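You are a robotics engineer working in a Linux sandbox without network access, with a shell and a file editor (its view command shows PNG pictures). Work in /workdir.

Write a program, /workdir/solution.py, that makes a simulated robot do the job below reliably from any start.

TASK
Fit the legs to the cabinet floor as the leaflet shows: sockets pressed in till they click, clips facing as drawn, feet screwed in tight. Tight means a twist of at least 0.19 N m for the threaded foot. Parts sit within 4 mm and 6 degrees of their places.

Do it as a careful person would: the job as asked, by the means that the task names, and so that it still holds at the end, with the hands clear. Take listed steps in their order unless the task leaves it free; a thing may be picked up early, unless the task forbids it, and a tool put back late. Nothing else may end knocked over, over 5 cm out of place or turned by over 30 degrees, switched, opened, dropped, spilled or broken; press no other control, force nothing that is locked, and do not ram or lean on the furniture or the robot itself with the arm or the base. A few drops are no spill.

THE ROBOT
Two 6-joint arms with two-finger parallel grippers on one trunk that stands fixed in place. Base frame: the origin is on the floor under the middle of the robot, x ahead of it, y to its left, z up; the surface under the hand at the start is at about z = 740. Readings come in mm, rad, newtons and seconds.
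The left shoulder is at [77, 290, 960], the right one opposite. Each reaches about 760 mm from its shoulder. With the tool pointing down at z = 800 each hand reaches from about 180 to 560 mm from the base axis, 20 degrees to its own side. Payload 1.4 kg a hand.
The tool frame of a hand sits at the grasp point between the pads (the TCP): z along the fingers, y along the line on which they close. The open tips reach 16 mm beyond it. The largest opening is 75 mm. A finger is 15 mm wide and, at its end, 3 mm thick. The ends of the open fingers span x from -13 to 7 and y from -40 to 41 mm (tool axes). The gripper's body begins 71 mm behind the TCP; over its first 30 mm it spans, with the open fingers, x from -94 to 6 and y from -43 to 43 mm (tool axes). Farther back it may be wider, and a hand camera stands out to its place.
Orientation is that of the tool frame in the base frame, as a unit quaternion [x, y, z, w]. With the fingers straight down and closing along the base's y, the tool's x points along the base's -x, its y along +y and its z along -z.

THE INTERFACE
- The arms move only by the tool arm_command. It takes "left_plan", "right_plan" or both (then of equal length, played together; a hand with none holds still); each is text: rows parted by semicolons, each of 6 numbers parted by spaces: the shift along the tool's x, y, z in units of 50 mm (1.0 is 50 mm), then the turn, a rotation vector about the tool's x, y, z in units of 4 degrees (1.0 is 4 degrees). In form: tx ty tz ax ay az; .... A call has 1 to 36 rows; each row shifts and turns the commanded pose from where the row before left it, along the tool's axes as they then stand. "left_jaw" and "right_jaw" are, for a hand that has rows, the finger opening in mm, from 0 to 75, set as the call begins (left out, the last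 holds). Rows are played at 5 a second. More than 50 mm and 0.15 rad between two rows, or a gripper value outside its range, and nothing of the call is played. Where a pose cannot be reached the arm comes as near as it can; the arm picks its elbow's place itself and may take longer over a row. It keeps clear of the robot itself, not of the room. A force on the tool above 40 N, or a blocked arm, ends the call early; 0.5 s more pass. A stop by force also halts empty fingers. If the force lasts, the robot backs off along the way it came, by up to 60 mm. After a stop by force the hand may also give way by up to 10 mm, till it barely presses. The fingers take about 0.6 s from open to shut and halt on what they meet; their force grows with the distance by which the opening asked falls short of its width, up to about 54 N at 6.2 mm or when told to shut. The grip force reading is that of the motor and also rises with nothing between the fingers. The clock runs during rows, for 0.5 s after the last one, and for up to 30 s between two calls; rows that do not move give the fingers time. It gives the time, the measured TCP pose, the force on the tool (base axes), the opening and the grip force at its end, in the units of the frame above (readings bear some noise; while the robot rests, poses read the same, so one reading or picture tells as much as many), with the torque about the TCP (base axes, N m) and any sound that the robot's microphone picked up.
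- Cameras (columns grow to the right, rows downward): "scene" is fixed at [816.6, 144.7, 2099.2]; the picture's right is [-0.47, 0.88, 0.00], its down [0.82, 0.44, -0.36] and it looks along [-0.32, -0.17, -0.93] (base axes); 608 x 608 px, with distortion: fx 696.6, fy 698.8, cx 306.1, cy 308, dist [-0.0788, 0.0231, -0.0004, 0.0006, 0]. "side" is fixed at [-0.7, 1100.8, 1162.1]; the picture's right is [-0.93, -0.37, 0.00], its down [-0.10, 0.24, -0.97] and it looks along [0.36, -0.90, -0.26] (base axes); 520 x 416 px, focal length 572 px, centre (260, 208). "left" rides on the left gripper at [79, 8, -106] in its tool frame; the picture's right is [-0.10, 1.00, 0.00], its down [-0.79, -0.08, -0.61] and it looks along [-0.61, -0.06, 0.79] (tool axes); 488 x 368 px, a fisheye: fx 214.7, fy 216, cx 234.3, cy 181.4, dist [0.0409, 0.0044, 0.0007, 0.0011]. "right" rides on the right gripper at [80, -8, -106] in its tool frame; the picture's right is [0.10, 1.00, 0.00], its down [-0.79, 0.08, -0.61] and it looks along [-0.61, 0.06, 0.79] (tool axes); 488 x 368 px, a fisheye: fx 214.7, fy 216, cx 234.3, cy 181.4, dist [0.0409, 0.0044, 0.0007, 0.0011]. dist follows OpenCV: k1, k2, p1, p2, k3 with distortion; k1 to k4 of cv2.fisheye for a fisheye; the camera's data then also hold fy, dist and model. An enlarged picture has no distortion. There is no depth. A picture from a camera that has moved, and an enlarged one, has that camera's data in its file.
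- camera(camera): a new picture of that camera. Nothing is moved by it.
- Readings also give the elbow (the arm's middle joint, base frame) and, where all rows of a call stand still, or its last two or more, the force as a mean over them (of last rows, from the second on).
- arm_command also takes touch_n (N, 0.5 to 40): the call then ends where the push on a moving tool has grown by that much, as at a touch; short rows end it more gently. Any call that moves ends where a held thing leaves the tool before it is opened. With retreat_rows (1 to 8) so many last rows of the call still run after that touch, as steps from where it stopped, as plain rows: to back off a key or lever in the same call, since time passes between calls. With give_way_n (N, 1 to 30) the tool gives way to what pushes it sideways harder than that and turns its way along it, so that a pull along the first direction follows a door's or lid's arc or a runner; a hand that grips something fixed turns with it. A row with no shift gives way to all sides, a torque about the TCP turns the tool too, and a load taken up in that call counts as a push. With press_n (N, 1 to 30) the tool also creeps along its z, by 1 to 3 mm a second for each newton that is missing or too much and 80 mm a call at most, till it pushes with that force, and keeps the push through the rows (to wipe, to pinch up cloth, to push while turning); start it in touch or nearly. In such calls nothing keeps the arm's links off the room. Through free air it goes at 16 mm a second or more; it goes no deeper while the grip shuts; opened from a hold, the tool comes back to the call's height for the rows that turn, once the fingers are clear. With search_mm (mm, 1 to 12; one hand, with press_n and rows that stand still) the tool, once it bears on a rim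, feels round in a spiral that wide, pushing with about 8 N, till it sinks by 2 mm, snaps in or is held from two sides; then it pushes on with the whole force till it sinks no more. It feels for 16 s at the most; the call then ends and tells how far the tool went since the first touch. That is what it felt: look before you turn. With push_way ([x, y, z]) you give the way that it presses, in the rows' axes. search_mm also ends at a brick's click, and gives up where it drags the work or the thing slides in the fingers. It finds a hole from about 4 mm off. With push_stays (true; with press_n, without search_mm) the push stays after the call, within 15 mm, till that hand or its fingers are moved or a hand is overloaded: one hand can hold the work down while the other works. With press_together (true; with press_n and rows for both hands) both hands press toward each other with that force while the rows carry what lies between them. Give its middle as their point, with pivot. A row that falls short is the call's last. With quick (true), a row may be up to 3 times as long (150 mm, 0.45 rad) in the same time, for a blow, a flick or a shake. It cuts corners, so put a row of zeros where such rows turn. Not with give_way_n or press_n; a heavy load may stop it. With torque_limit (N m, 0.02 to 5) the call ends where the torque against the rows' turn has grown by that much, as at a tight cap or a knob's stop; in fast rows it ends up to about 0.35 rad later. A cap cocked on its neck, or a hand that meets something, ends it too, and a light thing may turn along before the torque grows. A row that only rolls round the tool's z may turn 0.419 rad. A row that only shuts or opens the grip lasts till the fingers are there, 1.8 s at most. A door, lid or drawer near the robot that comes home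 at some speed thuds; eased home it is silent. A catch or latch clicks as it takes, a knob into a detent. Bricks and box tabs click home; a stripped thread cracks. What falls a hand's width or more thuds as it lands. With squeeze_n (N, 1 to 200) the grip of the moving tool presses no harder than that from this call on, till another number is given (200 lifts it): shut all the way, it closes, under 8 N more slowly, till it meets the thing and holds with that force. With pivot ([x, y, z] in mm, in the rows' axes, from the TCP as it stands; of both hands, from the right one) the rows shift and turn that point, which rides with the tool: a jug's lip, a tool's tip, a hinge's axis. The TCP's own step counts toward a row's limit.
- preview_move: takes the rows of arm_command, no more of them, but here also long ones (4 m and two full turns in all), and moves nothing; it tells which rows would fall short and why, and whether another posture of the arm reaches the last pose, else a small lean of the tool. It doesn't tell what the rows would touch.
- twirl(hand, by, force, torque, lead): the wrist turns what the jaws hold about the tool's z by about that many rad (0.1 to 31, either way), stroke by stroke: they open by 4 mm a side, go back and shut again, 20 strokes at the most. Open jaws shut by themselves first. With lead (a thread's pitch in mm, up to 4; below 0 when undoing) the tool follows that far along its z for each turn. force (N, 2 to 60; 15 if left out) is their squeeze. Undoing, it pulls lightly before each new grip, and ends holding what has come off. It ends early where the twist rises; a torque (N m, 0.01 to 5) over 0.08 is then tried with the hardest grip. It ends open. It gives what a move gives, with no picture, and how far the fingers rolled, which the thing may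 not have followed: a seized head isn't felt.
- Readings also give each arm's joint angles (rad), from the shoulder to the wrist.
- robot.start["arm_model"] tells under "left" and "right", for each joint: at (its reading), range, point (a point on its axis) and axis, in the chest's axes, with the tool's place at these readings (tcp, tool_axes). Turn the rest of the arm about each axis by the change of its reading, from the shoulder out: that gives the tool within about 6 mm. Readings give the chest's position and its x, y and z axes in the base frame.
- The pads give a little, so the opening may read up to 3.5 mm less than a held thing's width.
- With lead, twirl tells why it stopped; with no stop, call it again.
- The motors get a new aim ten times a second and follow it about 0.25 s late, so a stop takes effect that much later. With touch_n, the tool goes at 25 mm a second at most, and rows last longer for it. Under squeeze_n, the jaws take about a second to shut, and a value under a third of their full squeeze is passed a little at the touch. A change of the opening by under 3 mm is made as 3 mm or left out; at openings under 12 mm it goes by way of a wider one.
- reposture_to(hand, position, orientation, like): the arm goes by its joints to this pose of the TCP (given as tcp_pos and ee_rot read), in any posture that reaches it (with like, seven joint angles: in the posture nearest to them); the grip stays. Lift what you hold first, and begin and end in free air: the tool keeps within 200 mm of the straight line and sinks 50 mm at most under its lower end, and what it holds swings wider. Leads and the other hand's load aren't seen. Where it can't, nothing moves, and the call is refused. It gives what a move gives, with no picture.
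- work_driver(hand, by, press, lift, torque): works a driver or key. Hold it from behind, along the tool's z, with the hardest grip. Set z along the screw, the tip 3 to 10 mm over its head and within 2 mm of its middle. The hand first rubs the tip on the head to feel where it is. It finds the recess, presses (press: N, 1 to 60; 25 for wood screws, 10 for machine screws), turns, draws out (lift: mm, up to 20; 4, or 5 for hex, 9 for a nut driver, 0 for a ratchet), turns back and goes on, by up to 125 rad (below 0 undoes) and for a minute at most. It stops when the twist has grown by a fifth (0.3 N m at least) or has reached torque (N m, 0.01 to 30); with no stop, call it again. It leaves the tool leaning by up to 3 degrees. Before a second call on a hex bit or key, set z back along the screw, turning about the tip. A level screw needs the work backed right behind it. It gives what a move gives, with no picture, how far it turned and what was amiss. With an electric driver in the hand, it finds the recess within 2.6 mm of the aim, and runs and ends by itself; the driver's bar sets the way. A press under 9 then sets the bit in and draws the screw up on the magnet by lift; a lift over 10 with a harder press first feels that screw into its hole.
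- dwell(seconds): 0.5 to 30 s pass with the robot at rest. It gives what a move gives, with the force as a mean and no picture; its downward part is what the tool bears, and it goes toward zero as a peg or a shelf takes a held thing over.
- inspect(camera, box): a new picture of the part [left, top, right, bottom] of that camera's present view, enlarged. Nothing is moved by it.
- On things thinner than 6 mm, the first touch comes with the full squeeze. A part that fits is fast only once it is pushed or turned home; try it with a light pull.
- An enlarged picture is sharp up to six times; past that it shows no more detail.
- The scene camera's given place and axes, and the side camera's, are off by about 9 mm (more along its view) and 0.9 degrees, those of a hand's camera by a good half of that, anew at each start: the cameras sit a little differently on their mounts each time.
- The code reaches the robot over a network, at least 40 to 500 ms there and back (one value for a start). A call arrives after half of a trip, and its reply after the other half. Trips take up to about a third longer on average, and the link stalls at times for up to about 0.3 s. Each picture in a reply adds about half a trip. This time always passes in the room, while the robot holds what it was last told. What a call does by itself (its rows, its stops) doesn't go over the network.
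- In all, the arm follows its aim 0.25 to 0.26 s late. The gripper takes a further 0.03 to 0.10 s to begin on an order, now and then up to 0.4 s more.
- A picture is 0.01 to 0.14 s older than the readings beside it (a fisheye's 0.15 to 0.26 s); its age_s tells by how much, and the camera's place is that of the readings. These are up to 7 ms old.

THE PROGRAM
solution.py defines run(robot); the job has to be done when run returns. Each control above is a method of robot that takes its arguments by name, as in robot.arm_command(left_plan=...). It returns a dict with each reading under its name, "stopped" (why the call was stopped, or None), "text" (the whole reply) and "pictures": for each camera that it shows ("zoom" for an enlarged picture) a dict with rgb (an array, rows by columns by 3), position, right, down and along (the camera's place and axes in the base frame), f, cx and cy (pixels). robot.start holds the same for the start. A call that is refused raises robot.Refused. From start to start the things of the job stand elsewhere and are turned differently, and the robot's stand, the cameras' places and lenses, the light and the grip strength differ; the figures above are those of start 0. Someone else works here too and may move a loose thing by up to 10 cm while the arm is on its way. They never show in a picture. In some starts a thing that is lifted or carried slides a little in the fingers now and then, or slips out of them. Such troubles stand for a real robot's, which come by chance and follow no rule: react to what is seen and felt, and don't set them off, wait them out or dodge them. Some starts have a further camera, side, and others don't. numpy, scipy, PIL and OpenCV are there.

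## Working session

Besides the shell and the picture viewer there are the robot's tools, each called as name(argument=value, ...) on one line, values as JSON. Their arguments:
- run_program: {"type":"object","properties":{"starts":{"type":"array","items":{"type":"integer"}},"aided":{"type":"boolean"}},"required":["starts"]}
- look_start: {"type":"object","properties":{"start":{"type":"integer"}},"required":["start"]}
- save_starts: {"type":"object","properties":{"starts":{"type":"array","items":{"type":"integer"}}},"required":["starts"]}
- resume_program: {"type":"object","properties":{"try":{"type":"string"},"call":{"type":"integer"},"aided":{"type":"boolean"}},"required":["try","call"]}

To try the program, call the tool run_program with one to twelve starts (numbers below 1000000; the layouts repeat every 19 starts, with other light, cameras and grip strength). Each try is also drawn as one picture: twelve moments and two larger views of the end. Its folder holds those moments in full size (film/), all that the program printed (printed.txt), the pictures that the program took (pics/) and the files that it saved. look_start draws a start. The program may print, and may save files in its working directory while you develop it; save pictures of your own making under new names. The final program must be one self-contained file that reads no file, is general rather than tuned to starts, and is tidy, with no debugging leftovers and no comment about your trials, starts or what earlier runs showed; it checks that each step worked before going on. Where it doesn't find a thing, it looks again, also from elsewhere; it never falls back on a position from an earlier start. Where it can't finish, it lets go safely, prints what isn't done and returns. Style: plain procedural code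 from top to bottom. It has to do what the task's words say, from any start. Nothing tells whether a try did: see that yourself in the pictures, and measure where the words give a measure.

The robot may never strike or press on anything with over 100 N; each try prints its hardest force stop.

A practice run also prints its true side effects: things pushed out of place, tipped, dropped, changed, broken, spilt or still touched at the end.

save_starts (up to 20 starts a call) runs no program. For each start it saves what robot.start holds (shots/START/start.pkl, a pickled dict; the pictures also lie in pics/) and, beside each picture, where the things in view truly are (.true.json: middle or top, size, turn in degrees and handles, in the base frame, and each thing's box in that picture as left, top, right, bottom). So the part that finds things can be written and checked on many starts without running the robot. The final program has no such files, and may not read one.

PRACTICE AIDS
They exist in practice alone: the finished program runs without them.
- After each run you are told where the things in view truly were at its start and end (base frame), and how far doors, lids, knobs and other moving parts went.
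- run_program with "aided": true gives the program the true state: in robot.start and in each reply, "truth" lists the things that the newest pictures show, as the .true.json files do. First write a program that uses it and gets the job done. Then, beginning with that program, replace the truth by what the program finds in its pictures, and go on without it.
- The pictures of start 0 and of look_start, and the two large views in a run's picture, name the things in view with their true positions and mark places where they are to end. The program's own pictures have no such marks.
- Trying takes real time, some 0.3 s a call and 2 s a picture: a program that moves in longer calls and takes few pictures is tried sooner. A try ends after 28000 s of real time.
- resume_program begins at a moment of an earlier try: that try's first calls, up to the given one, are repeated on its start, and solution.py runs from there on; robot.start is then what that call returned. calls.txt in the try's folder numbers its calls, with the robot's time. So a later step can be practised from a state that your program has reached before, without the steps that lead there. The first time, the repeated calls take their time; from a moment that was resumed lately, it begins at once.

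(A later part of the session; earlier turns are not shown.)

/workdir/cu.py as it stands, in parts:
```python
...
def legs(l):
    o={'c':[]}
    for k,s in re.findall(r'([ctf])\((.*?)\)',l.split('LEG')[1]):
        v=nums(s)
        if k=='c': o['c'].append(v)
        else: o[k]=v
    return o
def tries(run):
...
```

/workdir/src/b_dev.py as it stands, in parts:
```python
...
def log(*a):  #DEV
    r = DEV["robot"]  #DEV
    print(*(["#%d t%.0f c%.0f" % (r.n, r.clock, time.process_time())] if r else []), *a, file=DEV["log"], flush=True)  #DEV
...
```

```bash
cd /workdir; cat src/d_shapes.py src/e_locate.py src/l_survey.py
```

```text
TABLE_Z, BOARD_Z, FLOOR_Z = 740.0, 752.0, 770.0
FLOOR_X, FLOOR_Y, GREEN = 132.0, 210.0, 18.0
BOARD = (-175.0, 144.5, -440.0, 440.0)
HOLE_X, HOLE_Y, HOLE_R = 85.0, 160.0, 17.5
HOLES = [(HOLE_X, HOLE_Y), (HOLE_X, -HOLE_Y), (-HOLE_X, HOLE_Y), (-HOLE_X, -HOLE_Y)]

def drum(r, z0, z1, n=32, top=None):
    t = np.arange(n) * 2 * np.pi / n
    return np.array([(s * np.cos(a), s * np.sin(a), z) for z, s in ((z0, r), (z1, top or r)) for a in t])

def block(x0, x1, y0, y1, z0, z1):
    return np.array([(x, y, z) for x in (x0, x1) for y in (y0, y1) for z in (z0, z1)], float)

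def bevelled(x0, x1, y0, y1, z0, z1):
    return np.vstack([block(x0 + a, x1 - a, y0 + b, y1 - b, z0 + c, z1 - c) for a, b, c in 0.8 - 0.8 * np.eye(3)])

def ring_piece(a0, a1):
    return np.array([(r * np.cos(a), r * np.sin(a), z) for a in np.radians([a0, a1]) for r in (16.7, 20.9) for z in (0.1, 13.9)])

# A part's frame lies at the middle of its underside, with z along its axis; a clip's plate faces its x.
SHAPES = {"socket": [drum(17, 0, 11), drum(28, 11, 14.5), drum(21.2, 14.5, 41, top=20.3)],
          "tube": [drum(16, 0, 105)],
          "foot": [np.vstack([drum(9, 0, 0)[:32], drum(11, 2, 33)]), drum(27.7, 33, 44)],
          "clip": [ring_piece(a, a + 17.5) for a in np.arange(14) * 17.5 - 122.5]
                  + [bevelled(17.5, 33.5, -6.9, 6.9, 0, 14), bevelled(31.4, 36, -21.7, 21.7, 0, 14)]}
BAND_Z, BORE_R = 92.0, 12.1
HEIGHT = {kind: max(V[:, 2].max() for V in pieces) for kind, pieces in SHAPES.items()}
MIDDLE = {kind: np.array([8.0 * (kind == "clip"), 0, HEIGHT[kind] / 2]) for kind in SHAPES}
# The turns in degrees, about the part's x or y, in which it can rest on a level top.
RESTS = {"socket": [(0, 0), (0, 45), (0, 106), (0, 180)], "tube": [(0, 0), (0, 90)], "foot": [(0, 0), (0, 62), (0, 180)],
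         "clip": [(0, 0), (0, 90), (90, 0), (0, -90)]}
FINGER = [(14, -5.7, 6.5, 2.4), (-16, -29, 10, 5.5), (-54, -50, 12, 25)]
SHELF = block(-80, 160, -430, 430, 750, 850)
# What stands round the floor: the leaflet, the rag, the cloth, the back wall and the board's holders.
FIXTURES = ([np.array([(x, y, z) for y in (-135, 305) for x, z in ((168, 740), (375, 1005), (440, 740))], float),
             block(165, 350, -430, -165, 740, 805), block(-200, 200, -760, -465, 740, 760), block(470, 500, -900, 460, 740, 1150)]
            + [drum(r, BOARD_Z, BOARD_Z + h, 12) + [x, side * y, 0] for side in (-1, 1)
               for x, y, r, h in ((43, 262, 22, 10), (109, 262, 22, 10), (37, 345, 18, 22), (120, 345, 18, 22))])

# All places are kept in the floor's frame. The floor lies loose, so the bench and the scene camera have poses in it.
WORLD = {"bench": np.eye(4), "scene": None}

def ground(x, y):
    """The height of the top that lies at x, y."""
    u, v = (a * x + b * y + c for a, b, _, c in np.linalg.inv(WORLD["bench"])[:2])
    on_board = (u > BOARD[0]) & (u < BOARD[1]) & (v > BOARD[2]) & (v < BOARD[3])
    return np.where((np.abs(x) < FLOOR_X) & (np.abs(y) < FLOOR_Y), FLOOR_Z, np.where(on_board, BOARD_Z, TABLE_Z))

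def resting(kind, rest, heading=0.0, x=0.0, y=0.0, z=None):
    """The pose of a part that rests in this way with its middle over x, y."""
    R = turn(heading * UP) @ turn(np.radians([*rest, 0]))
    low = (np.vstack(SHAPES[kind]) @ R[2]).min()
    return frame(R, np.r_[[x, y] - R[:2] @ MIDDLE[kind], (ground(x, y) if z is None else z) - low])

def middle(part):
    return moved(part["T"], MIDDLE[part["kind"]])

def open_holes(parts):
    return [hole for hole in HOLES if not any(p.get("hole") == hole for p in parts)]

def hulls(parts):
    return [moved(p["T"], np.vstack(SHAPES[p["kind"]])) for p in parts]

def faces(V):
    """The planes that bound a convex piece, as rows of an outward normal and an offset."""
    return np.unique(np.round(ConvexHull(V).equations, 5), axis=0)

FACES = {kind: [faces(V) for V in pieces] for kind, pieces in SHAPES.items()}

def outside_by(kind, P):
    """About how far points in a part's frame lie outside it; below 0 is inside."""
    return np.min([(P @ F[:, :3].T + F[:, 3]).max(-1) for F in FACES[kind]], 0)

def finger_pieces(opening):
    """Both fingers in the tool frame, from sections of (z, back x, front x, thickness)."""
    rings = [[(x, opening / 2 + y, z) for x in (back, front) for y in (0, thick)] for z, back, front, thick in FINGER]
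    return [np.array(a + b) * [1, side, 1] for side in (-1, 1) for a, b in zip(rings, rings[1:])]

def jaw_pieces(opening):
    return finger_pieces(opening) + [block(-70, 12, side * opening / 2, side * (opening / 2 + 26), -68, -54) for side in (-1, 1)]

PALM = [block(-70, 11, -43, 43, -68, -58), block(-94, 6, -43, 43, -101, -68), drum(32, -200, -90, 12) - [44, 0, 0]]
CAMERA = [block(74, 100, -22, 22, -130, -102), block(0, 85, -12, 12, -122, -110)]

def bench_edges(eye, holes):
    """Edges of the floor and its board that eye can see, in the floor's frame: places, outward ways, layers."""
    parts = []
    def line(a, b, z, way, layer, step, T=np.eye(4)):
        n = int(np.hypot(b[0] - a[0], b[1] - a[1]) / step)
        P = np.linspace([*a, z], [*b, z], n + 2)[1:-1]
        parts.append(np.column_stack([moved(T, P), np.tile([*T[:3, :2] @ way, layer], (n, 1))]))
    white = FLOOR_Y - GREEN
    for s in (-1, 1):
        line((s * FLOOR_X, -FLOOR_Y), (s * FLOOR_X, white), FLOOR_Z, (s, 0), BLUE, 5)
    line((-FLOOR_X, -FLOOR_Y), (FLOOR_X, -FLOOR_Y), FLOOR_Z, (0, -1), BLUE, 4)
    line((-FLOOR_X, white), (FLOOR_X, white), FLOOR_Z, (0, 1), BLUE, 4)
    x0, x1, y0, y1 = BOARD
    for a, b, way in (((x0, y0), (x0, y1), (-1, 0)), ((x1, y0), (x1, y1), (1, 0)),
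                      ((x0, y0), (x1, y0), (0, -1)), ((x0, y1), (x1, y1), (0, 1))):
        line(a, b, BOARD_Z, way, GREY, 6, WORLD["bench"])
    for x, y in holes:
        way = drum(1, 0, 0, 24)[:24]
        parts.append(np.column_stack([HOLE_R * way + [x, y, FLOOR_Z], -way, np.full(24, BLUE)]))
    E = np.vstack(parts)
    through = E[:, :2] + (eye[:2] - E[:, :2]) * (FLOOR_Z + 2 - BOARD_Z) / (eye[2] - BOARD_Z)
    E = E[(E[:, 2] > BOARD_Z) | np.any(np.abs(through) > [FLOOR_X + 2, FLOOR_Y + 2], 1)]
    return E[:, :3], E[:, 3:6], E[:, 6].astype(int)

def find_floor(view):
    """The floor's rough pose in the frame in which the view is placed, from the white panel and its green edge."""
    step = 4.0
    x, y = np.meshgrid(np.arange(-300, 900, step), np.arange(-650, 650, step), indexing="ij")
    rgb = np.log(sample(view["rgb"], project(view, np.dstack([x, y, np.full(x.shape, FLOOR_Z)]))).astype(np.float32) + 40)
    white, green = rgb[..., 2], np.clip(rgb[..., 1] - rgb[..., 0], -0.1, 0.3)
    u, v = np.meshgrid(*[step * np.arange(-70, 71)] * 2, indexing="ij")
    best = (-np.inf,)
    for yaw in np.radians(np.arange(-30, 31, 1.5)):
        a, b = np.abs(u * np.cos(yaw) + v * np.sin(yaw)), v * np.cos(yaw) - u * np.sin(yaw)
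        out = np.maximum(a - FLOOR_X, np.maximum(b - FLOOR_Y + GREEN, -b - FLOOR_Y))
        inside, outside = (out < 0) & (out > -16), (out > 0) & (out < 16)
        stripe = (a < FLOOR_X) & (b > FLOOR_Y - GREEN) & (b < FLOOR_Y)
        merit = (cv2.filter2D(white, -1, inside / inside.sum() - outside / outside.sum())
                 + cv2.filter2D(green, -1, stripe / stripe.sum() - inside / inside.sum()))
        i = merit.argmax()
        best = max(best, (merit.flat[i], yaw, x.flat[i], y.flat[i]))
    return frame(turn(best[1] * UP), [best[2], best[3], 0])

def locate(view, holes, doubt, sweep=0.0, about=np.eye(4)):
    """Corrects a camera's pose by the floor's and the board's edges in its picture.

    The doubt is that of a nudge of the frame `about` that rides with the camera; sweep is a turn to search over.
    Gives the edge points matched, those in sight and the nudge's information matrix.
    """
    pivot = view["T"] @ about
    edges = bench_edges(view["T"][:3, 3], holes)
    place = lambda x: pivot @ np.linalg.inv(pivot @ nudge(x))
    starts = [np.zeros(6)]
    if sweep:
        P, way, layer = (e[::2] for e in edges)
        uv, n, _ = edge_pixels(view, P, way)
        step = 4 / view["f"][0]
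        across = np.arange(-sweep, sweep + 1e-6, step)
        turns = np.array([(a, b, c) for a in across for b in across for c in np.linspace(-0.6, 0.6, 5) * sweep])
        uv = to_pixels(view, moved(np.linalg.inv(view["T"]), P) @ turn(turns))
        drop = (sample(layers(view), uv - 4 * n) - sample(layers(view), uv + 4 * n))[:, np.arange(len(P)), layer]
        merit = np.sum(np.clip(drop, -0.3, 0.3) * in_sight(view, uv), 1)
        for _ in range(5):
            best = turns[merit.argmax()]
            starts.append(gap(pivot, view["T"] @ frame(turn(best)) @ about))
            merit[np.linalg.norm(turns - best, axis=1) < 2.5 * step] = -1e9
    ways = [(14, 10, 8, 6, 4, 3, 2, 2)] if sweep else [(9, 6, 4, 3, 2, 2), (4, 3, 2, 2)]
    x, matched, seen, H = max((fit_edges([view], lambda eye: edges, place, doubt, reaches, x) for x in starts for reaches in ways),
                              key=lambda fit: fit[1])
    fit_edges([view], lambda eye: edges, place, doubt, (2,), x)  #DEV
    view["T"] = pivot @ nudge(x) @ np.linalg.inv(about)
    return matched, seen, H - np.diag(1 / np.asarray(doubt) ** 2)

# Places of the left hand, with its heading, from which to look over the bench; the right hand takes their mirror images.
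LOOKOUTS = [[(-70, 110, 950, -20), (-20, 250, 945, 50), (-70, 340, 960, 0), (-20, 400, 945, -45), (50, 350, 935, 10)],
            [(20, 40, 950, -60), (30, 200, 960, 0), (-120, 280, 950, 70), (-120, 400, 950, -20), (110, 380, 930, 30), (110, 270, 930, -30)]]
ZOOMS = [(-190, 290, 190, 470), (-190, 200, -470, -190), (-190, 170, -230, 230)]

def scene_zoom(arms, region):
    """An enlarged picture of the scene camera that shows this part of the bench, with the robot's pixels hidden."""
    scene = WORLD["scene"]
    uv = np.clip(project(scene, block(*region, TABLE_Z, TABLE_Z + 120)), 0, scene["rgb"].shape[1::-1])
    view = view_of(arms[0]["robot"].inspect(camera="scene", box=[int(v) for v in (*uv.min(0), *uv.max(0))])["pictures"]["zoom"])
    view["T"] = scene["T"] @ np.linalg.inv(scene["given"]) @ view["T"]
    pieces = [moved(arms[0]["stand"], SHELF)]
    for arm in arms:
        joints = moved(arm["stand"], skeleton(arm["chain"], arm["q"])[2])[1:, None] + drum(50, -40, 40, 8)
        pieces += [np.vstack(ends) for ends in zip(joints, joints[1:])] + [moved(true_pose(arm), V) for V in jaw_pieces(75) + PALM + CAMERA]
    view["hidden"] = paint(view, pieces, grow=8)
    keep(view)  #DEV
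    return view

def floor_slide(arms, parts):
    """The pose that the scene camera now sees the floor in."""
    view = scene_zoom(arms, ZOOMS[2])
    view["hidden"] |= paint(view, hulls(parts), grow=3)
    P, way, layer = bench_edges(view["T"][:3, 3], open_holes(parts))
    edges = P[layer == BLUE], way[layer == BLUE], layer[layer == BLUE]
    for anywhere, reaches in ((False, (4, 3, 2, 2)), (False, (20, 12, 7, 4, 2, 2)), (True, (14, 10, 7, 4, 2, 2))):
        rough = find_floor(view) if anywhere else np.eye(4)
        place = lambda x: rough @ frame(turn(x[2] * UP), [x[0], x[1], 0])
        x, matched, seen, H = fit_edges([view], lambda eye: edges, place, [10, 10, 0.04], reaches, None, 0.3)
        log("  floor", show(gap(np.eye(4), place(x))), matched, seen, np.diag(np.linalg.inv(H))[:2] ** 0.5)  #DEV
        if matched > 0.75 * seen and np.diag(np.linalg.inv(H))[:2].max() < 0.15:
            return place(x)
    return np.eye(4)

def place_scene(arms):
    """Finds the floor, and with it where the robot stands and where the scene camera truly is."""
    scene = view_of(arms[0]["robot"].camera(camera="scene")["pictures"]["scene"])
    stand = np.linalg.inv(find_floor(scene))
    scene.update(given=scene["T"], T=stand @ scene["T"])
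    scene["hidden"] = paint(scene, [SHELF], stand, 6)
    matched, seen, _ = locate(scene, HOLES, np.r_[[10] * 3, [0.016] * 3], 0.03)
    log("scene", matched, seen)  #DEV
    check(matched > max(100, 0.4 * seen), "the floor isn't found")
    WORLD["scene"] = scene
    for arm in arms:
        arm["stand"] = stand
    scene["T"] = np.linalg.inv(floor_slide(arms, [])) @ scene["T"]

def follow_floor(arms, parts):
    """If the floor has slid, moves all that isn't fitted to it the other way in its frame."""
    back = np.linalg.inv(floor_slide(arms, parts))
    corners = np.array([(*hole, FLOOR_Z) for hole in HOLES])
    if np.abs(moved(back, corners) - corners).max() > 0.6:
        WORLD["bench"] = back @ WORLD["bench"]
        for thing in [WORLD["scene"]] + [p for p in parts if not p.get("hole")]:
            thing["T"] = back @ thing["T"]
        for arm in arms:
            arm["stand"] = back @ arm["stand"]
            arm["sights"] = [(q, way, back @ T, weight) for q, way, T, weight in arm["sights"]]
        log("  SLID", show(gap(WORLD["bench"], np.eye(4))))  #DEV

def look_from(arm, parts, x, y, z, heading):
    travel(arm, parts, within_reach(arm, pointing([x, arm["side"] * y, z], arm["side"] * heading)), 2, 75)
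    return look(arm, parts)

def get_to_know(arm):
    """Learns how an arm's readings err and where its camera sits, over the bare floor."""
    for x, y, heading in ((-90, 100, -20), (-50, 70, -40), (-20, 100, 0)):
        look_from(arm, [], x + 20, y + 10, 950, heading)
        look_from(arm, [], x, y, 865, heading)
        seated = seat_camera(arm)
        go(arm, [within_reach(arm, raised(true_pose(arm), 80))])
        if seated and len(arm["sights"]) > 1:
            return
    check(False, "the %s hand's camera doesn't find the floor" % arm["hand"])

def survey(arms, parts):
    """Looks over the whole bench for the parts that are not yet fitted, and again from elsewhere if some are in doubt."""
    fitted = [p for p in parts if p.get("hole")]
    follow_floor(arms, parts)
    views = [scene_zoom(arms, region) for region in ZOOMS]
    shift = np.random.uniform(-1, 1, 4) * [25, 25, 0, 15] * bool(parts)
    for lookouts in LOOKOUTS:
        for arm in arms:
            if not arm["sights"]:
                get_to_know(arm)
            views += [look_from(arm, fitted, *(place + shift)) for place in lookouts]
            park(arms, fitted)
        found = find_parts(views, fitted)
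        for p in found:  #DEV
            log(" found", p["kind"], p["rest"], middle(p).round(), "%.2f" % p["share"], p["rivals"])  #DEV
            versus(p)  #DEV
        for p in found:
            p["failures"] = sum(old.get("failures", 0) for old in parts if np.linalg.norm(middle(old) - middle(p)) < 10)
        if len(fitted + found) == len(JOB) and min(p["share"] for p in found) > 0.45:
            break
    parts[:] = fitted + found

def check_places(view, parts):
    """Checks that the loose parts which the view shows still lie where they did."""
    for part in parts:
        if not part.get("hole") and not part.get("held") and facing([view], middle(part)):
            tint = colour_at(view, part["kind"], part["T"])
            if len(tint) > 60 and tint.mean() < 0.2: log("   tint", part["kind"], middle(part).round(), len(tint), tint.mean())  #DEV
            check(len(tint) < 60 or tint.mean() > -0.4, "a %s is no longer where it was" % part["kind"])

def but(parts, part):
    return [p for p in parts if p is not part]
```

```bash
cd /workdir; cat cu.py; python3 cu.py 041 F | head -5; python3 cu.py 041 F | wc; python3 -c "import mujoco" 2>&1 | tail -1
```

```text
# cu.py run : table of clip tries -> list of dicts
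import sys,re,glob,numpy as np
def nums(s): return np.array([float(x) for x in re.findall(r'-?\d+\.?\d*',s)])
def legs(l):
    o={'c':[]}
    for k,s in re.findall(r'([ctf])\((.*?)\)',l.split('LEG')[1]):
        v=nums(s)
        if k=='c': o['c'].append(v)
        else: o[k]=v
    return o
def tries(run):
    out=[]
    for d in sorted(glob.glob('/workdir/runs/'+run+'*')):
        cur=None
        for l in open(d+'/log.txt'):
            if ' TURN ' in l:
                m=re.search(r'TURN \((.*?), (.*?)\) (\d+)\S* (\w)\w+ (\S+) (\d+) (\w)\w+ way \[(.*?)\] aim (\S+)',l)
                cur=dict(s=d.split('start')[1],n=l.split()[0][1:],leg=('F' if float(m[1])>0 else 'N')+('L' if float(m[2])>0 else 'R')+('u' if m[3]=='814' else ''),h=m[4],g='E' if float(m[5])>10 else 'F',whole=m[7]=='T',way=nums(m[8]),aim=float(m[9]),ps=[],line=l)
            elif cur is None: continue
            elif 'at plate' in l: cur['at']=nums(l.split('at plate')[1].split(']')[0]);cur['F0']=nums(l.split(' F ')[1].split(']')[0])
            elif re.search(r' shut [lr] ',l): cur['F1']=nums(l.split(' F ')[1].split(']')[0])
            elif re.search(r' placed \[',l): cur['ps'].append(nums(l.split('placed')[1]))
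            elif ' LEG ' in l:
                tag=l.split('LEG')[1].split()[0];cur[tag]=legs(l)
                if tag=='seen':
                    if 'placed' in cur and 'freed' in cur: out.append(cur)
                    cur=None
            elif 'SETBACK' in l or 'SPIN' in l: cur=None
    for t in out:
        a=np.radians(180 if t['leg'] in('NR','NLu') else 90);R=np.array([[np.cos(a),np.sin(a)],[-np.sin(a),np.cos(a)]]);t['R']=R
        for tag in('shut','placed','freed','seen'):
            L=t[tag];c=L['c'][-1 if t['leg']=='NLu' else 0]
            t[tag+'_']=(R@c[:2],c[3],(c[4]-np.degrees(a)-90+180)%360-180,R@L['f'][:2] if 'f' in L else np.zeros(2))
    return out
if __name__=='__main__':
    np.set_printoptions(precision=1,suppress=True)
    f=lambda v:' '.join('%.0f'%x for x in v);g=lambda v:' '.join('%.1f'%x for x in v)
    for t in sorted(tries(sys.argv[1]),key=lambda t:(t['g'],t['leg'],t['h'],round(t['way'][1],1),t['ps'][-1][0])):
        if t['whole'] and re.match(sys.argv[2] if len(sys.argv)>2 else '',t['g']+t['leg']):
            print(t['s'],t['n'],t['g'],t['leg'],t['h'],'(%s)'%g(t['way']),'F0',f(t['R']@t['F0'][:2]),'%.0f'%t['F0'][2],'| shut foot',f(t['shut_'][3]),'| p%d'%len(t['ps']),g(t['ps'][-1]),'| c',f(t['placed_'][0]),'t%d'%t['placed_'][1],'foot',f(t['placed_'][3]),'-> t%d t%d y%d'%(t['freed_'][1],t['seen_'][1],t['seen_'][2]))
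61 1150 F NLu l (-0.0 -0.5 -0.9) F0 0 1 3 | shut foot 2 0 | p4 2.0 -0.1 -0.8 | c 14 -1 t7 foot 1 -1 -> t11 t11 y-4
73 1225 F NLu l (-0.0 -0.5 -0.9) F0 0 1 2 | shut foot 1 1 | p4 2.9 0.3 -0.4 | c 16 0 t4 foot 2 0 -> t9 t9 y-1
61 1072 F NLu l (-0.0 -0.5 -0.9) F0 0 1 2 | shut foot 0 0 | p2 3.0 0.4 -0.6 | c 15 0 t6 foot 2 1 -> t10 t8 y4
73 1151 F NLu l (-0.0 -0.5 -0.9) F0 0 1 3 | shut foot 0 0 | p3 3.2 0.1 0.2 | c 16 -1 t0 foot 1 -1 -> t4 t4 y-1
49 1022 F NLu l (-0.0 -0.5 -0.9) F0 0 1 2 | shut foot -2 -1 | p4 3.3 0.5 -2.0 | c 16 -1 t2 foot 1 -2 -> t7 t7 y-2
    108    3672   12051Exception ignored on flushing sys.stdout:
BrokenPipeError: [Errno 32] Broken pipe
```

```bash
cd /workdir; cat > /tmp/q.py <<'E'
import sys;sys.path.insert(0,'/workdir')
from cu import *
T=[t for t in tries('041') if t['whole']]
for g in 'FE':
  print(g,'rows: radial foot lean; each entry: tilt in grip>tilt after (|lateral foot|)')
  S=[t for t in T if t['g']==g]
  for r in range(-4,10):
    s=[t for t in S if round(t['placed_'][3][0])==r]
    if s: print('%2d'%r,' '.join('%d>%d(%d)c%d'%(t['placed_'][1],t['seen_'][1],abs(t['placed_'][3][1]),t['placed_'][0][0]) for t in sorted(s,key=lambda t:t['placed_'][1])))
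E
python3 /tmp/q.py; python3 -c "import mujoco"
```

```text
F rows: radial foot lean; each entry: tilt in grip>tilt after (|lateral foot|)
-3 1>3(0)c15 4>3(1)c13
-2 2>6(1)c15 4>12(4)c12 5>2(0)c14 8>11(2)c13 8>7(3)c12 8>9(6)c13
-1 8>7(4)c13
 0 0>9(5)c15 0>8(3)c16 0>8(4)c15 0>11(1)c14 0>5(1)c16 1>8(1)c16 1>5(3)c15 1>4(1)c15 1>7(2)c15 1>4(2)c15 1>8(1)c15 1>10(1)c14 1>3(1)c16 2>8(1)c15 2>13(0)c14 2>8(2)c15 3>9(4)c14 3>11(3)c14 3>3(2)c16 4>6(1)c15 4>5(1)c14 4>7(1)c15 4>7(0)c15 4>7(1)c15 4>5(2)c14 7>7(1)c15 7>7(6)c14 7>8(1)c14
 1 0>1(0)c16 0>3(0)c16 0>6(3)c16 0>4(0)c16 1>5(0)c16 1>2(0)c17 1>10(3)c14 1>2(1)c16 1>7(0)c17 1>7(3)c16 1>4(4)c15 1>3(0)c16 1>8(1)c16 2>7(1)c16 2>8(2)c15 2>7(0)c16 2>5(1)c15 2>5(0)c16 2>2(0)c16 2>10(5)c14 3>8(5)c15 3>4(0)c15 3>4(0)c16 3>5(0)c16 4>7(1)c15 4>7(5)c13 4>9(1)c15 4>9(3)c15 4>8(1)c15 5>9(0)c15 5>9(1)c14 5>8(0)c15 6>9(0)c15 7>7(6)c13 7>11(0)c14
 2 1>2(0)c17 1>6(5)c15 1>3(3)c15 2>4(0)c16 2>9(2)c16 2>11(5)c15 2>5(1)c17 2>5(1)c17 3>9(3)c15 3>10(3)c15 3>5(0)c16 4>9(1)c15 4>6(2)c15 4>9(0)c16 5>6(0)c15 5>10(1)c15 6>9(1)c16 6>8(1)c15 7>6(0)c16 9>13(9)c14
 3 3>4(0)c16 3>10(2)c17 3>3(2)c17 4>7(1)c17 4>5(1)c17 5>11(0)c16 5>8(1)c16 5>7(2)c16 6>5(0)c15 8>9(0)c15 10>2(4)c16
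 4 1>4(0)c17 5>3(0)c16 5>10(0)c16 8>11(1)c16 8>11(2)c16
E rows: radial foot lean; each entry: tilt in grip>tilt after (|lateral foot|)
-3 2>6(0)c14
-1 1>4(0)c15 1>1(0)c16 2>3(2)c16 2>1(0)c15
 0 0>10(1)c14 0>5(0)c16 0>7(0)c15 0>0(1)c15 1>7(1)c15 1>10(1)c14 1>6(0)c15 1>0(0)c16 1>7(1)c15 1>8(1)c14 1>11(1)c14 1>5(1)c15 1>1(1)c16 1>5(1)c15 1>7(0)c14 1>9(0)c14 1>4(0)c16 1>7(0)c14 1>5(0)c15 2>0(0)c16 2>7(1)c15 2>5(1)c13 2>8(1)c15 2>2(1)c16 2>3(0)c16 2>6(0)c15 2>4(0)c15 3>4(2)c14 3>0(2)c16 3>1(0)c15 3>0(0)c13 3>6(0)c15 3>0(1)c14 4>0(0)c14 5>13(0)c13
 1 1>8(0)c16 1>8(0)c15 1>12(0)c13 1>6(0)c16 1>11(0)c15 1>5(0)c16 1>7(0)c15 1>2(0)c16 2>5(0)c16 2>3(3)c15 2>3(0)c15 2>0(0)c15 3>4(3)c14 3>0(1)c16 3>0(4)c15
 2 4>3(3)c15
```

```bash
cd /workdir; cat > /tmp/q.py <<'E'
import sys;sys.path.insert(0,'/workdir')
from cu import *
T=[t for t in tries('041') if t['whole'] and t['g']=='F']
for leg in ('FL','NL','NLu','NR'):
  for h in 'lr':
    S=[t for t in T if t['leg']==leg and t['h']==h]
    if not S: continue
    print(leg,h,len(S))
    for w in sorted(set((round(t['way'][0],1),round(t['way'][1],1)) for t in S)):
      s=[t for t in S if (round(t['way'][0],1),round(t['way'][1],1))==w]
      k=-1 if leg=='NLu' else 0; z0=814 if leg=='NLu' else 800
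      print('  ',w,' '.join('[sh t%d|%.1f z%d t%d f%d>%d]'%(t['shut_'][1],t['ps'][-1][2],t['placed']['c'][k][2]-z0,t['placed_'][1],t['placed_'][3][0],t['seen_'][1]) for t in sorted(s,key=lambda t:t['ps'][-1][2])))
E
python3 /tmp/q.py; python3 -c "import mujoco" ; python3 -c "import pybullet"; pip list 2>/dev/null | head -30
```

```text
NLu l 45
   (np.float64(-0.0), np.float64(-0.5)) [sh t5|-3.3 z-1 t4 f3>7] [sh t5|-2.2 z-1 t5 f4>10] [sh t4|-2.1 z-1 t3 f2>5] [sh t3|-2.0 z1 t2 f1>7] [sh t5|-1.8 z-1 t5 f2>7] [sh t8|-1.5 z-1 t8 f3>11] [sh t7|-0.8 z0 t7 f1>11] [sh t6|-0.6 z1 t6 f1>8] [sh t4|-0.4 z0 t4 f2>9] [sh t1|-0.3 z0 t1 f1>5] [sh t0|0.2 z0 t0 f1>4] [sh t2|0.6 z2 t2 f2>4]
   (np.float64(-0.0), np.float64(-0.4)) [sh t6|-4.2 z-1 t6 f1>9] [sh t2|-0.5 z0 t2 f1>5] [sh t4|-0.4 z0 t3 f2>10] [sh t3|-0.1 z0 t3 f2>3] [sh t6|0.1 z1 t5 f3>8] [sh t2|0.3 z1 t2 f1>5] [sh t2|0.3 z0 t2 f1>2] [sh t4|0.9 z3 t4 f3>5] [sh t2|1.0 z1 t2 f1>5] [sh t8|1.1 z2 t8 f4>11]
   (np.float64(-0.0), np.float64(0.5)) [sh t2|-3.5 z0 t1 f0>10] [sh t2|-3.2 z0 t0 f0>11] [sh t2|-2.5 z0 t1 f0>2] [sh t3|-2.4 z0 t2 f0>8] [sh t3|-2.2 z0 t2 f0>13] [sh t1|-2.0 z3 t1 f0>4] [sh t5|-2.0 z0 t4 f0>7] [sh t2|-1.7 z0 t1 f0>3] [sh t4|-1.4 z0 t3 f0>9] [sh t2|-0.6 z2 t1 f0>8] [sh t3|-0.1 z2 t2 f1>11] [sh t1|0.6 z2 t1 f4>4]
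   (np.float64(0.0), np.float64(0.8)) [sh t5|-2.3 z0 t4 f1>6] [sh t2|-2.0 z0 t2 f0>8] [sh t3|-1.6 z0 t3 f1>10] [sh t3|-1.4 z0 t3 f0>8] [sh t2|0.7 z4 t2 f0>10]
   (np.float64(-0.0), np.float64(0.9)) [sh t3|-2.1 z0 t2 f1>7]
   (np.float64(0.1), np.float64(-0.4)) [sh t8|-2.6 z-3 t7 f2>6] [sh t11|0.7 z-2 t10 f2>2]
   (np.float64(0.1), np.float64(0.8)) [sh t7|-1.2 z-3 t7 f0>7] [sh t7|-1.0 z-3 t7 f0>7] [sh t7|-0.4 z0 t9 f1>13]
NLu r 39
   (np.float64(0.0), np.float64(-0.8)) [sh t1|-2.8 z2 t1 f1>7] [sh t1|-2.7 z0 t1 f0>8] [sh t2|-2.6 z-1 t1 f0>7] [sh t1|-2.6 z-1 t1 f0>8] [sh t4|-2.5 z-1 t3 f2>9] [sh t2|-2.4 z-1 t2 f1>5] [sh t5|-2.3 z-1 t5 f2>6] [sh t3|-2.2 z0 t3 f0>11] [sh t5|-2.1 z0 t5 f4>3] [sh t3|-2.1 z0 t2 f2>9] [sh t4|-1.9 z-1 t4 f0>7] [sh t5|-1.8 z0 t5 f2>10] [sh t4|-1.8 z0 t4 f1>8] [sh t0|-1.7 z0 t0 f0>8] [sh t5|-1.6 z-2 t4 f-1>12] [sh t1|-1.6 z1 t1 f2>6] [sh t1|-1.6 z0 t1 f0>4] [sh t1|-1.5 z-1 t1 f0>5] [sh t0|-1.4 z0 t0 f1>6] [sh t4|-1.3 z1 t4 f-3>3] [sh t6|-1.3 z-1 t4 f1>7] [sh t5|-1.2 z2 t5 f1>9] [sh t5|-1.0 z1 t4 f0>5] [sh t5|-0.9 z1 t4 f2>9] [sh t1|-0.9 z1 t0 f0>8] [sh t3|-0.8 z0 t3 f1>5] [sh t5|-0.6 z2 t5 f1>8] [sh t4|-0.5 z1 t4 f1>9] [sh t1|-0.5 z0 t0 f0>5] [sh t4|-0.1 z1 t3 f3>4] [sh t5|-0.1 z3 t6 f3>5] [sh t5|0.0 z3 t5 f-2>2] [sh t2|-0.0 z1 t1 f2>3] [sh t4|0.1 z2 t4 f1>9] [sh t2|0.3 z3 t1 f1>4] [sh t8|0.5 z1 t8 f3>9] [sh t4|0.9 z3 t1 f-3>3] [sh t2|1.7 z3 t2 f-2>6] [sh t1|1.8 z3 t1 f1>7]
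NR l 9
   (np.float64(0.0), np.float64(0.8)) [sh t0|-2.5 z1 t0 f0>9] [sh t5|-2.2 z0 t4 f0>5]
   (np.float64(0.0), np.float64(0.9)) [sh t4|-3.7 z0 t3 f0>3] [sh t4|-2.9 z2 t4 f0>7] [sh t1|-2.9 z1 t1 f0>10]
   (np.float64(0.1), np.float64(0.8)) [sh t6|-0.7 z0 t8 f-1>7] [sh t6|-0.5 z0 t8 f-2>7] [sh t6|-0.3 z0 t8 f-2>11] [sh t6|0.1 z0 t8 f-2>9]
NR r 15
   (np.float64(-0.0), np.float64(-0.4)) [sh t3|-2.2 z0 t2 f0>8] [sh t1|-2.1 z0 t0 f1>1] [sh t2|-1.7 z0 t1 f1>3] [sh t3|-1.4 z1 t1 f1>2] [sh t3|0.2 z2 t3 f1>4]
   (np.float64(-0.0), np.float64(0.4)) [sh t2|-3.5 z0 t1 f2>2] [sh t6|-2.8 z1 t5 f1>9] [sh t1|-2.7 z0 t0 f1>3] [sh t6|-2.2 z0 t6 f1>9] [sh t3|-1.6 z0 t4 f0>7] [sh t3|-1.5 z1 t3 f1>4] [sh t3|-1.3 z0 t4 f0>6] [sh t4|-0.3 z3 t5 f3>11]
   (np.float64(0.1), np.float64(0.3)) [sh t4|0.2 z0 t7 f0>8]
   (np.float64(0.1), np.float64(0.4)) [sh t6|-1.1 z0 t7 f0>7]Traceback (most recent call last):
  File "<string>", line 1, in <module>
    import pybullet
ModuleNotFoundError: No module named 'pybullet'
```

```bash
cd /workdir; python3 -c "import mujoco; print(mujoco.__version__)"; cat > /tmp/q.py <<'E'
import sys;sys.path.insert(0,'/workdir')
from cu import *
T=[t for t in tries('041') if t['g']=='F' and abs(t['way'][0])<0.05]
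np.set_printoptions(precision=2,suppress=True)
for leg,h,f in (('NLu','l',lambda w:w<0),('NLu','l',lambda w:0<w<0.6),('NLu','r',lambda w:True),('NR','r',lambda w:w<0),('NR','r',lambda w:w>0)):
    S=[t for t in T if t['leg']==leg and t['h']==h and f(t['way'][1])]
    print(leg,h,len(S))
    k=-1 if leg=='NLu' else 0; z0=814 if leg=='NLu' else 800
    for t in sorted(S,key=lambda t:(t['s'],int(t['n']))):
        print('  ',t['s'],t['n'],'at',t['at'],'sh t%d y%d z%d'%(t['shut_'][1],t['shut_'][2],t['shut']['c'][k][2]-z0),t['shut_'][0].round(),'pl t%d y%d'%(t['placed_'][1],t['placed_'][2]))
E
python3 /tmp/q.py
```

```text
3.10.0
NLu l 20
   47 975 at [0.5 0.3 0.4] sh t1 y-70 z0 [  4. -11.] pl t1 y-1
   49 1022 at [-0.6  1.   0.8] sh t3 y-30 z-1 [10. -7.] pl t2 y0
   53 1248 at [ 0.1 -0.4 -0.5] sh t6 y0 z-2 [14.  0.] pl t5 y-1
   53 1535 at [0.1 0.1 0.3] sh t2 y0 z-1 [15.  0.] pl t2 y0
   61 1072 at [ 0.8 -0.1  1. ] sh t6 y21 z-3 [13.  5.] pl t6 y1
   61 1150 at [0.1 0.1 0.6] sh t7 y3 z-2 [14.  0.] pl t7 y-1
   61 1210 at [-0.9 -0.7  0. ] sh t5 y0 z-2 [14. -1.] pl t5 y1
   61 1288 at [ 0.   0.1 -0.1] sh t5 y1 z-1 [14.  0.] pl t4 y1
   61 1623 at [-0.6 -0.   1. ] sh t5 y4 z-1 [14.  0.] pl t5 y-1
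   61 1678 at [0.2 0.4 0.2] sh t4 y-3 z-1 [14. -2.] pl t3 y0
   61 1810 at [-0.7 -0.1  0.5] sh t8 y5 z-2 [12.  1.] pl t8 y-1
   65 1159 at [-0.6 -1.1 -0.2] sh t4 y0 z-2 [15. -1.] pl t3 y0
   65 1243 at [ 0.5 -0.5 -0.1] sh t4 y1 z-1 [15.  0.] pl t4 y0
   65 1286 at [-0.4 -0.4  0.7] sh t3 y1 z-2 [15.  0.] pl t3 y0
   65 1307 at [ 0.1 -0.5  0.8] sh t2 y2 z-2 [16.  0.] pl t2 y0
   65 1328 at [0.3 0.2 0.8] sh t2 y1 z-1 [16. -1.] pl t2 y0
   65 1351 at [ 0.6 -0.3 -0.2] sh t2 y3 z-1 [15.  0.] pl t2 y-2
   65 1372 at [ 1.  -0.4 -1.5] sh t2 y-1 z-2 [16. -1.] pl t2 y-2
   73 1151 at [-0.5 -0.6 -0.6] sh t0 y-47 z0 [  9. -10.] pl t0 y0
   73 1225 at [ 0.6 -0.2 -1.2] sh t4 y1 z-2 [15.  0.] pl t4 y-1
NLu l 12
   49 1079 at [-1.  -1.  -0.3] sh t2 y16 z0 [11.  5.] pl t1 y1
   49 1106 at [ 0.6 -0.6 -0.2] sh t2 y4 z0 [15.  3.] pl t1 y-1
   53 1219 at [ 0.4 -0.6 -0.5] sh t4 y0 z0 [12.  3.] pl t3 y0
   61 1020 at [ 1.4 -0.9 -0.9] sh t1 y-22 z0 [12. -5.] pl t1 y1
   61 1122 at [ 0.7 -0.1 -0. ] sh t2 y12 z-1 [12.  4.] pl t0 y1
   61 1263 at [-0.3  0.4  0.4] sh t3 y3 z0 [13.  2.] pl t2 y2
   61 1363 at [ 0.2  0.4 -1.7] sh t3 y4 z0 [13.  3.] pl t2 y2
   61 1547 at [-0.3 -1.2  0.9] sh t5 y7 z0 [12.  3.] pl t4 y0
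   61 1735 at [ 0.3 -0.7 -1.3] sh t3 y0 z0 [13.  2.] pl t2 y1
   69 1288 at [-0.4 -0.4  0.1] sh t1 y1 z0 [13.  1.] pl t1 y-3
   73 1202 at [-1.  -0.9 -0.5] sh t2 y2 z0 [14.  1.] pl t1 y0
   73 1309 at [0.2 0.1 0.4] sh t2 y3 z0 [15.  2.] pl t1 y-1
NLu r 39
   47 1020 at [ 0.7  1.  -0.1] sh t5 y10 z-2 [14.  1.] pl t5 y-1
   53 1191 at [ 0.6  0.5 -0.6] sh t1 y5 z0 [12. -1.] pl t1 y0
   53 1302 at [-0.2  0.9 -0.5] sh t3 y1 z-1 [12. -2.] pl t3 y-1
   53 1478 at [0.7 1.6 0.4] sh t5 y5 z-3 [12. -1.] pl t4 y-3
   58 1324 at [-0.3  0.3  0.7] sh t5 y9 z1 [10.  0.] pl t5 y-2
   58 1358 at [ 0.4  1.2 -1.2] sh t2 y2 z2 [12. -1.] pl t2 y-1
   58 1416 at [ 0.1  1.  -1.4] sh t4 y8 z1 [10. -1.] pl t4 y-2
   58 1476 at [ 0.1 -1.2  0.1] sh t4 y13 z1 [10.  0.] pl t1 y-2
   58 1752 at [1.2 0.4 0.1] sh t6 y18 z-3 [13.  4.] pl t4 y-5
   58 1896 at [ 0.7  0.  -1.2] sh t1 y11 z1 [13.  0.] pl t1 y-1
   58 1923 at [ 0.4 -0.9 -0.8] sh t4 y3 z-1 [14.  0.] pl t3 y-3
   58 1977 at [ 1.1  1.1 -0.4] sh t5 y5 z-1 [13.  0.] pl t5 y-3
   58 2010 at [ 0.1 -0.7  0.4] sh t3 y0 z0 [14. -1.] pl t2 y-3
   58 2043 at [ 0.2 -0.3 -0.5] sh t4 y-6 z-1 [13. -3.] pl t3 y-1
   58 2075 at [-0.2  0.5  0.1] sh t5 y-3 z-1 [13. -2.] pl t5 y-1
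   58 2183 at [1.2 0.4 0.1] sh t8 y11 z-3 [13.  1.] pl t8 y-1
   60 1176 at [ 0.8  1.4 -1.3] sh t5 y22 z-2 [13.  4.] pl t6 y-1
   60 1209 at [ 1.2  1.4 -2.2] sh t1 y2 z-1 [15.  0.] pl t1 y-3
   60 1366 at [0.8 0.4 0.7] sh t1 y-2 z0 [14. -2.] pl t1 y-1
   60 1400 at [ 0.5  0.7 -1.5] sh t2 y-2 z-1 [14. -2.] pl t1 y-1
   60 1434 at [ 0.2  0.8 -1. ] sh t0 y-1 z0 [15. -2.] pl t0 y-1
   60 1490 at [-0.1  0.3  0.3] sh t5 y10 z-1 [11.  1.] pl t5 y-2
   60 1526 at [ 0.4  0.5 -0.6] sh t1 y-2 z0 [13. -2.] pl t1 y-1
   60 1585 at [-0.1 -0.8  0.6] sh t4 y-1 z-1 [12. -2.] pl t4 y-2
   60 1621 at [-0.4  1.7 -1. ] sh t4 y-2 z-1 [13. -2.] pl t4 y-1
   60 1655 at [ 0.5  0.7 -0.3] sh t5 y1 z-2 [13. -1.] pl t4 y-2
   60 1715 at [1.  0.2 0.4] sh t4 y12 z-1 [12.  1.] pl t4 y-2
   60 1747 at [ 1.4  0.4 -1.3] sh t0 y-1 z0 [15. -2.] pl t0 y-2
   60 1808 at [-0.3  1.2 -0.2] sh t1 y3 z0 [13. -1.] pl t0 y-3
   60 1868 at [ 0.4  1.1 -0.4] sh t2 y4 z-1 [13. -1.] pl t1 y-3
   60 1945 at [0.5 0.6 0. ] sh t5 y14 z-2 [12.  2.] pl t5 y-3
   61 1180 at [ 1.2 -0.4 -0.7] sh t2 y-4 z0 [13. -3.] pl t1 y1
   61 1236 at [ 0.2  0.3 -1.2] sh t4 y2 z-1 [13. -1.] pl t4 y1
   61 1570 at [-1.  -0.6  1.3] sh t1 y0 z0 [11. -1.] pl t1 y-1
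   61 1651 at [ 0.1 -0.4 -0.2] sh t1 y-2 z0 [12. -2.] pl t1 y0
   61 1704 at [-0.1 -0.3  1.3] sh t1 y-2 z0 [12. -3.] pl t0 y0
   61 1836 at [ 0.8 -0.1  0.2] sh t2 y-5 z0 [12. -3.] pl t2 y0
   69 1180 at [-0.2  1.8 -1. ] sh t5 y-42 z-1 [  8. -10.] pl t4 y-2
   73 1277 at [0.6 0.7 0.7] sh t3 y3 z-1 [13. -1.] pl t3 y-1
NR r 5
   47 909 at [-0.2  0.2 -0.2] sh t3 y2 z0 [14.  0.] pl t2 y-2
   47 934 at [0.5 0.2 0.6] sh t1 y-6 z0 [15. -3.] pl t0 y0
   49 962 at [2.  0.2 0. ] sh t3 y2 z0 [15.  0.] pl t1 y-2
   61 1448 at [ 1.   0.9 -0.3] sh t2 y1 z0 [15. -1.] pl t1 y0
   73 1115 at [ 0.6  0.9 -0.7] sh t3 y-3 z0 [15. -1.] pl t3 y0
NR r 6
   47 884 at [-0.3 -0.4  0.4] sh t4 y-69 z0 [  4. -13.] pl t5 y0
   53 1346 at [0.2 0.  0. ] sh t6 y-32 z0 [ 9. -7.] pl t5 y0
   53 1440 at [-0.8 -1.5 -0.6] sh t6 y-2 z0 [12. -1.] pl t6 y0
   58 1190 at [ 0.7  0.5 -0.8] sh t1 y1 z0 [14.  1.] pl t0 y1
   60 1265 at [ 1.1  0.1 -0.4] sh t2 y-15 z0 [14. -2.] pl t1 y0
   69 1146 at [ 1.5 -0.  -0.5] sh t3 y-21 z-1 [12. -6.] pl t3 y0
```

```bash
cd /workdir; cat > /tmp/q.py <<'E'
import sys;sys.path.insert(0,'/workdir')
from cu import *
from collections import defaultdict
D=defaultdict(list)
for d in sorted(glob.glob('runs/04*')+glob.glob('runs/034*')):
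    last=None
    for l in open(d+'/log.txt'):
        if ' LEG ' in l and l.split('LEG')[1].split()[0] in('seen','turn','freed'):
            L=legs(l)
            key=l.split('LEG')[1].split(None,1)[1].split('f(')[0]
            if key==last: continue
            last=key
            for i,c in enumerate(L['c']):
                nm='single' if len(L['c'])==1 else ('lower','upper')[i]
                a=np.radians(c[4]-90);r=c[0]*np.cos(a)+c[1]*np.sin(a)
                D[nm,int(round(r))].append(int(c[3]))
for k in sorted(D):
    if 9<k[1]<19: print(k,len(D[k]),np.bincount(D[k],minlength=16)[:16])
E
python3 /tmp/q.py; grep -h "truth DONE clip" runs/041*/log.txt | awk '{$1=$2=$3=$4=$5=$6="";print}' | sed 's/est-truth.*tilt/tilt/' | sort -k3 | head -60
```

```text
('lower', 11) 1 [0 0 0 1 0 0 0 0 0 0 0 0 0 0 0 0]
('lower', 12) 18 [11  0  0  4  3  0  0  0  0  0  0  0  0  0  0  0]
('lower', 13) 105 [95  5  0  2  2  0  0  0  0  0  0  0  0  1  0  0]
('lower', 14) 91 [73  6  1  5  4  1  1  0  0  0  0  0  0  0  0  0]
('lower', 15) 76 [52  8  3  8  3  1  0  1  0  0  0  0  0  0  0  0]
('lower', 16) 20 [13  4  1  0  0  1  0  1  0  0  0  0  0  0  0  0]
('single', 12) 1 [0 0 0 0 0 0 0 0 0 0 0 0 0 0 0 1]
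('single', 13) 24 [ 0  0  0  0  0  0  0  0  0  0  1  1  2  3 10  7]
('single', 14) 129 [ 0  1  0  0  0  1  0  1  0  1  1  0  3 11 34 49]
('single', 15) 77 [0 0 0 0 1 0 2 5 4 5 7 8 2 3 8 9]
('single', 16) 37 [0 2 3 5 2 4 3 8 7 1 1 1 0 0 0 0]
('single', 17) 7 [0 1 2 1 0 2 0 0 1 0 0 0 0 0 0 0]
('upper', 10) 2 [0 0 0 0 0 0 0 0 0 0 0 2 0 0 0 0]
('upper', 11) 11 [0 0 0 0 0 0 0 0 0 0 1 8 1 1 0 0]
('upper', 12) 3 [1 0 0 0 0 0 2 0 0 0 0 0 0 0 0 0]
('upper', 13) 44 [ 1  0  0  1  0  0  2  5  0  1  0  0  2  7  6 13]
('upper', 14) 87 [ 0  0  1  2  3  1  4  1  3  1  8  1  0  9 16 20]
('upper', 15) 108 [ 0  0  1  2  6  5  6  8 14  7 11  9  5  4  6 10]
('upper', 16) 53 [ 0  0  3  4  5 14  4  7  6  6  1  2  1  0  0  0]
('upper', 17) 3 [0 0 0 1 1 0 1 0 0 0 0 0 0 0 0 0]
      [ -98. -160. 809.] tilt 12/0.0 yaw -89.0/-90.0 [797.0, 820.0]
      [ -93. -162. 807.] tilt 2/0.0 yaw -89.0/-90.0 [799.0, 815.0]
      [ 85. 172. 807.] tilt 0/0.0 yaw -179.0/-180.0 [800.0, 814.0]
      [ 86. 173. 807.] tilt 1/0.0 yaw -180.0/-180.0 [800.0, 815.0]
      [ 84. 173. 807.] tilt 2/0.0 yaw -179.0/-180.0 [799.0, 815.0]
      [ 83. 173. 807.] tilt 3/0.0 yaw -179.0/-180.0 [799.0, 816.0]
      [ 83. 173. 808.] tilt 5/0.0 yaw -179.0/-180.0 [798.0, 817.0]
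      [ 86. 174. 808.] tilt 11/0.0 yaw -179.0/-180.0 [796.0, 820.0]
      [ 84. 174. 808.] tilt 7/0.0 yaw -179.0/-180.0 [798.0, 818.0]
      [ 84. 174. 809.] tilt 14/0.0 yaw -180.0/-180.0 [796.0, 822.0]
      [ 84. 175. 808.] tilt 12/0.0 yaw -179.0/-180.0 [796.0, 820.0]
      [ 85. 175. 809.] tilt 14/0.0 yaw 177.0/-180.0 [796.0, 821.0]
      [ 85. 177. 808.] tilt 12/0.0 yaw -178.0/-180.0 [796.0, 821.0]
      [-87. 173. 807.] tilt 2/0.0 yaw -179.0/-180.0 [799.0, 815.0]
      [-86. 173. 807.] tilt 2/0.0 yaw 180.0/-180.0 [799.0, 815.0]
      [-102. -161. 807.] tilt 3/0.0 yaw -90.0/-90.0 [799.0, 815.0]
      [-101. -160. 807.] tilt 4/0.0 yaw -89.0/-90.0 [799.0, 816.0]
      [-100. -161. 807.] tilt 5/0.0 yaw -89.0/-90.0 [798.0, 817.0]
      [-86. 175. 808.] tilt 10/0.0 yaw -179.0/-180.0 [797.0, 819.0]
      [-86. 175. 808.] tilt 10/0.0 yaw -179.0/-180.0 [797.0, 820.0]
      [-85. 175. 808.] tilt 11/0.0 yaw -179.0/-180.0 [796.0, 820.0]
      [-100. -161. 808.] tilt 11/0.0 yaw -89.0/-90.0 [797.0, 820.0]
      [-86. 175. 808.] tilt 12/0.0 yaw -178.0/-180.0 [796.0, 820.0]
      [-101. -161. 808.] tilt 12/0.0 yaw -89.0/-90.0 [797.0, 820.0]
      [-85. 175. 808.] tilt 12/0.0 yaw 179.0/-180.0 [797.0, 820.0]
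      [-100. -161. 808.] tilt 13/0.0 yaw -89.0/-90.0 [796.0, 820.0]
      [-86. 174. 808.] tilt 5/0.0 yaw -177.0/-180.0 [799.0, 817.0]
      [-86. 176. 808.] tilt 6/0.0 yaw -180.0/-180.0 [798.0, 817.0]
      [-101. -161. 808.] tilt 7/0.0 yaw -90.0/-90.0 [797.0, 818.0]
      [-86. 174. 809.] tilt 14/0.0 yaw -179.0/-180.0 [796.0, 822.0]
      [-86. 175. 809.] tilt 15/0.0 yaw -179.0/-180.0 [795.0, 822.0]
      [-97. 160. 821.] tilt 1/0.0 yaw -90.0/-90.0 [814.0, 828.0]
      [-100. 161. 821.] tilt 2/0.0 yaw -90.0/-90.0 [813.0, 829.0]
      [-100. 160. 822.] tilt 11/0.0 yaw -89.0/-90.0 [810.0, 834.0]
      [-99. 161. 823.] tilt 14/0.0 yaw -89.0/-90.0 [810.0, 835.0]
      [-99. 160. 823.] tilt 14/0.0 yaw -90.0/-90.0 [810.0, 836.0]
      [-100. 160. 823.] tilt 14/0.0 yaw -93.0/-90.0 [810.0, 835.0]
      [-99. 160. 823.] tilt 14/0.0 yaw -94.0/-90.0 [810.0, 836.0]
      [-99. 160. 823.] tilt 16/0.0 yaw -90.0/-90.0 [810.0, 836.0]
      [-101. 160. 825.] tilt 2/0.0 yaw -92.0/-90.0 [817.0, 833.0]
```

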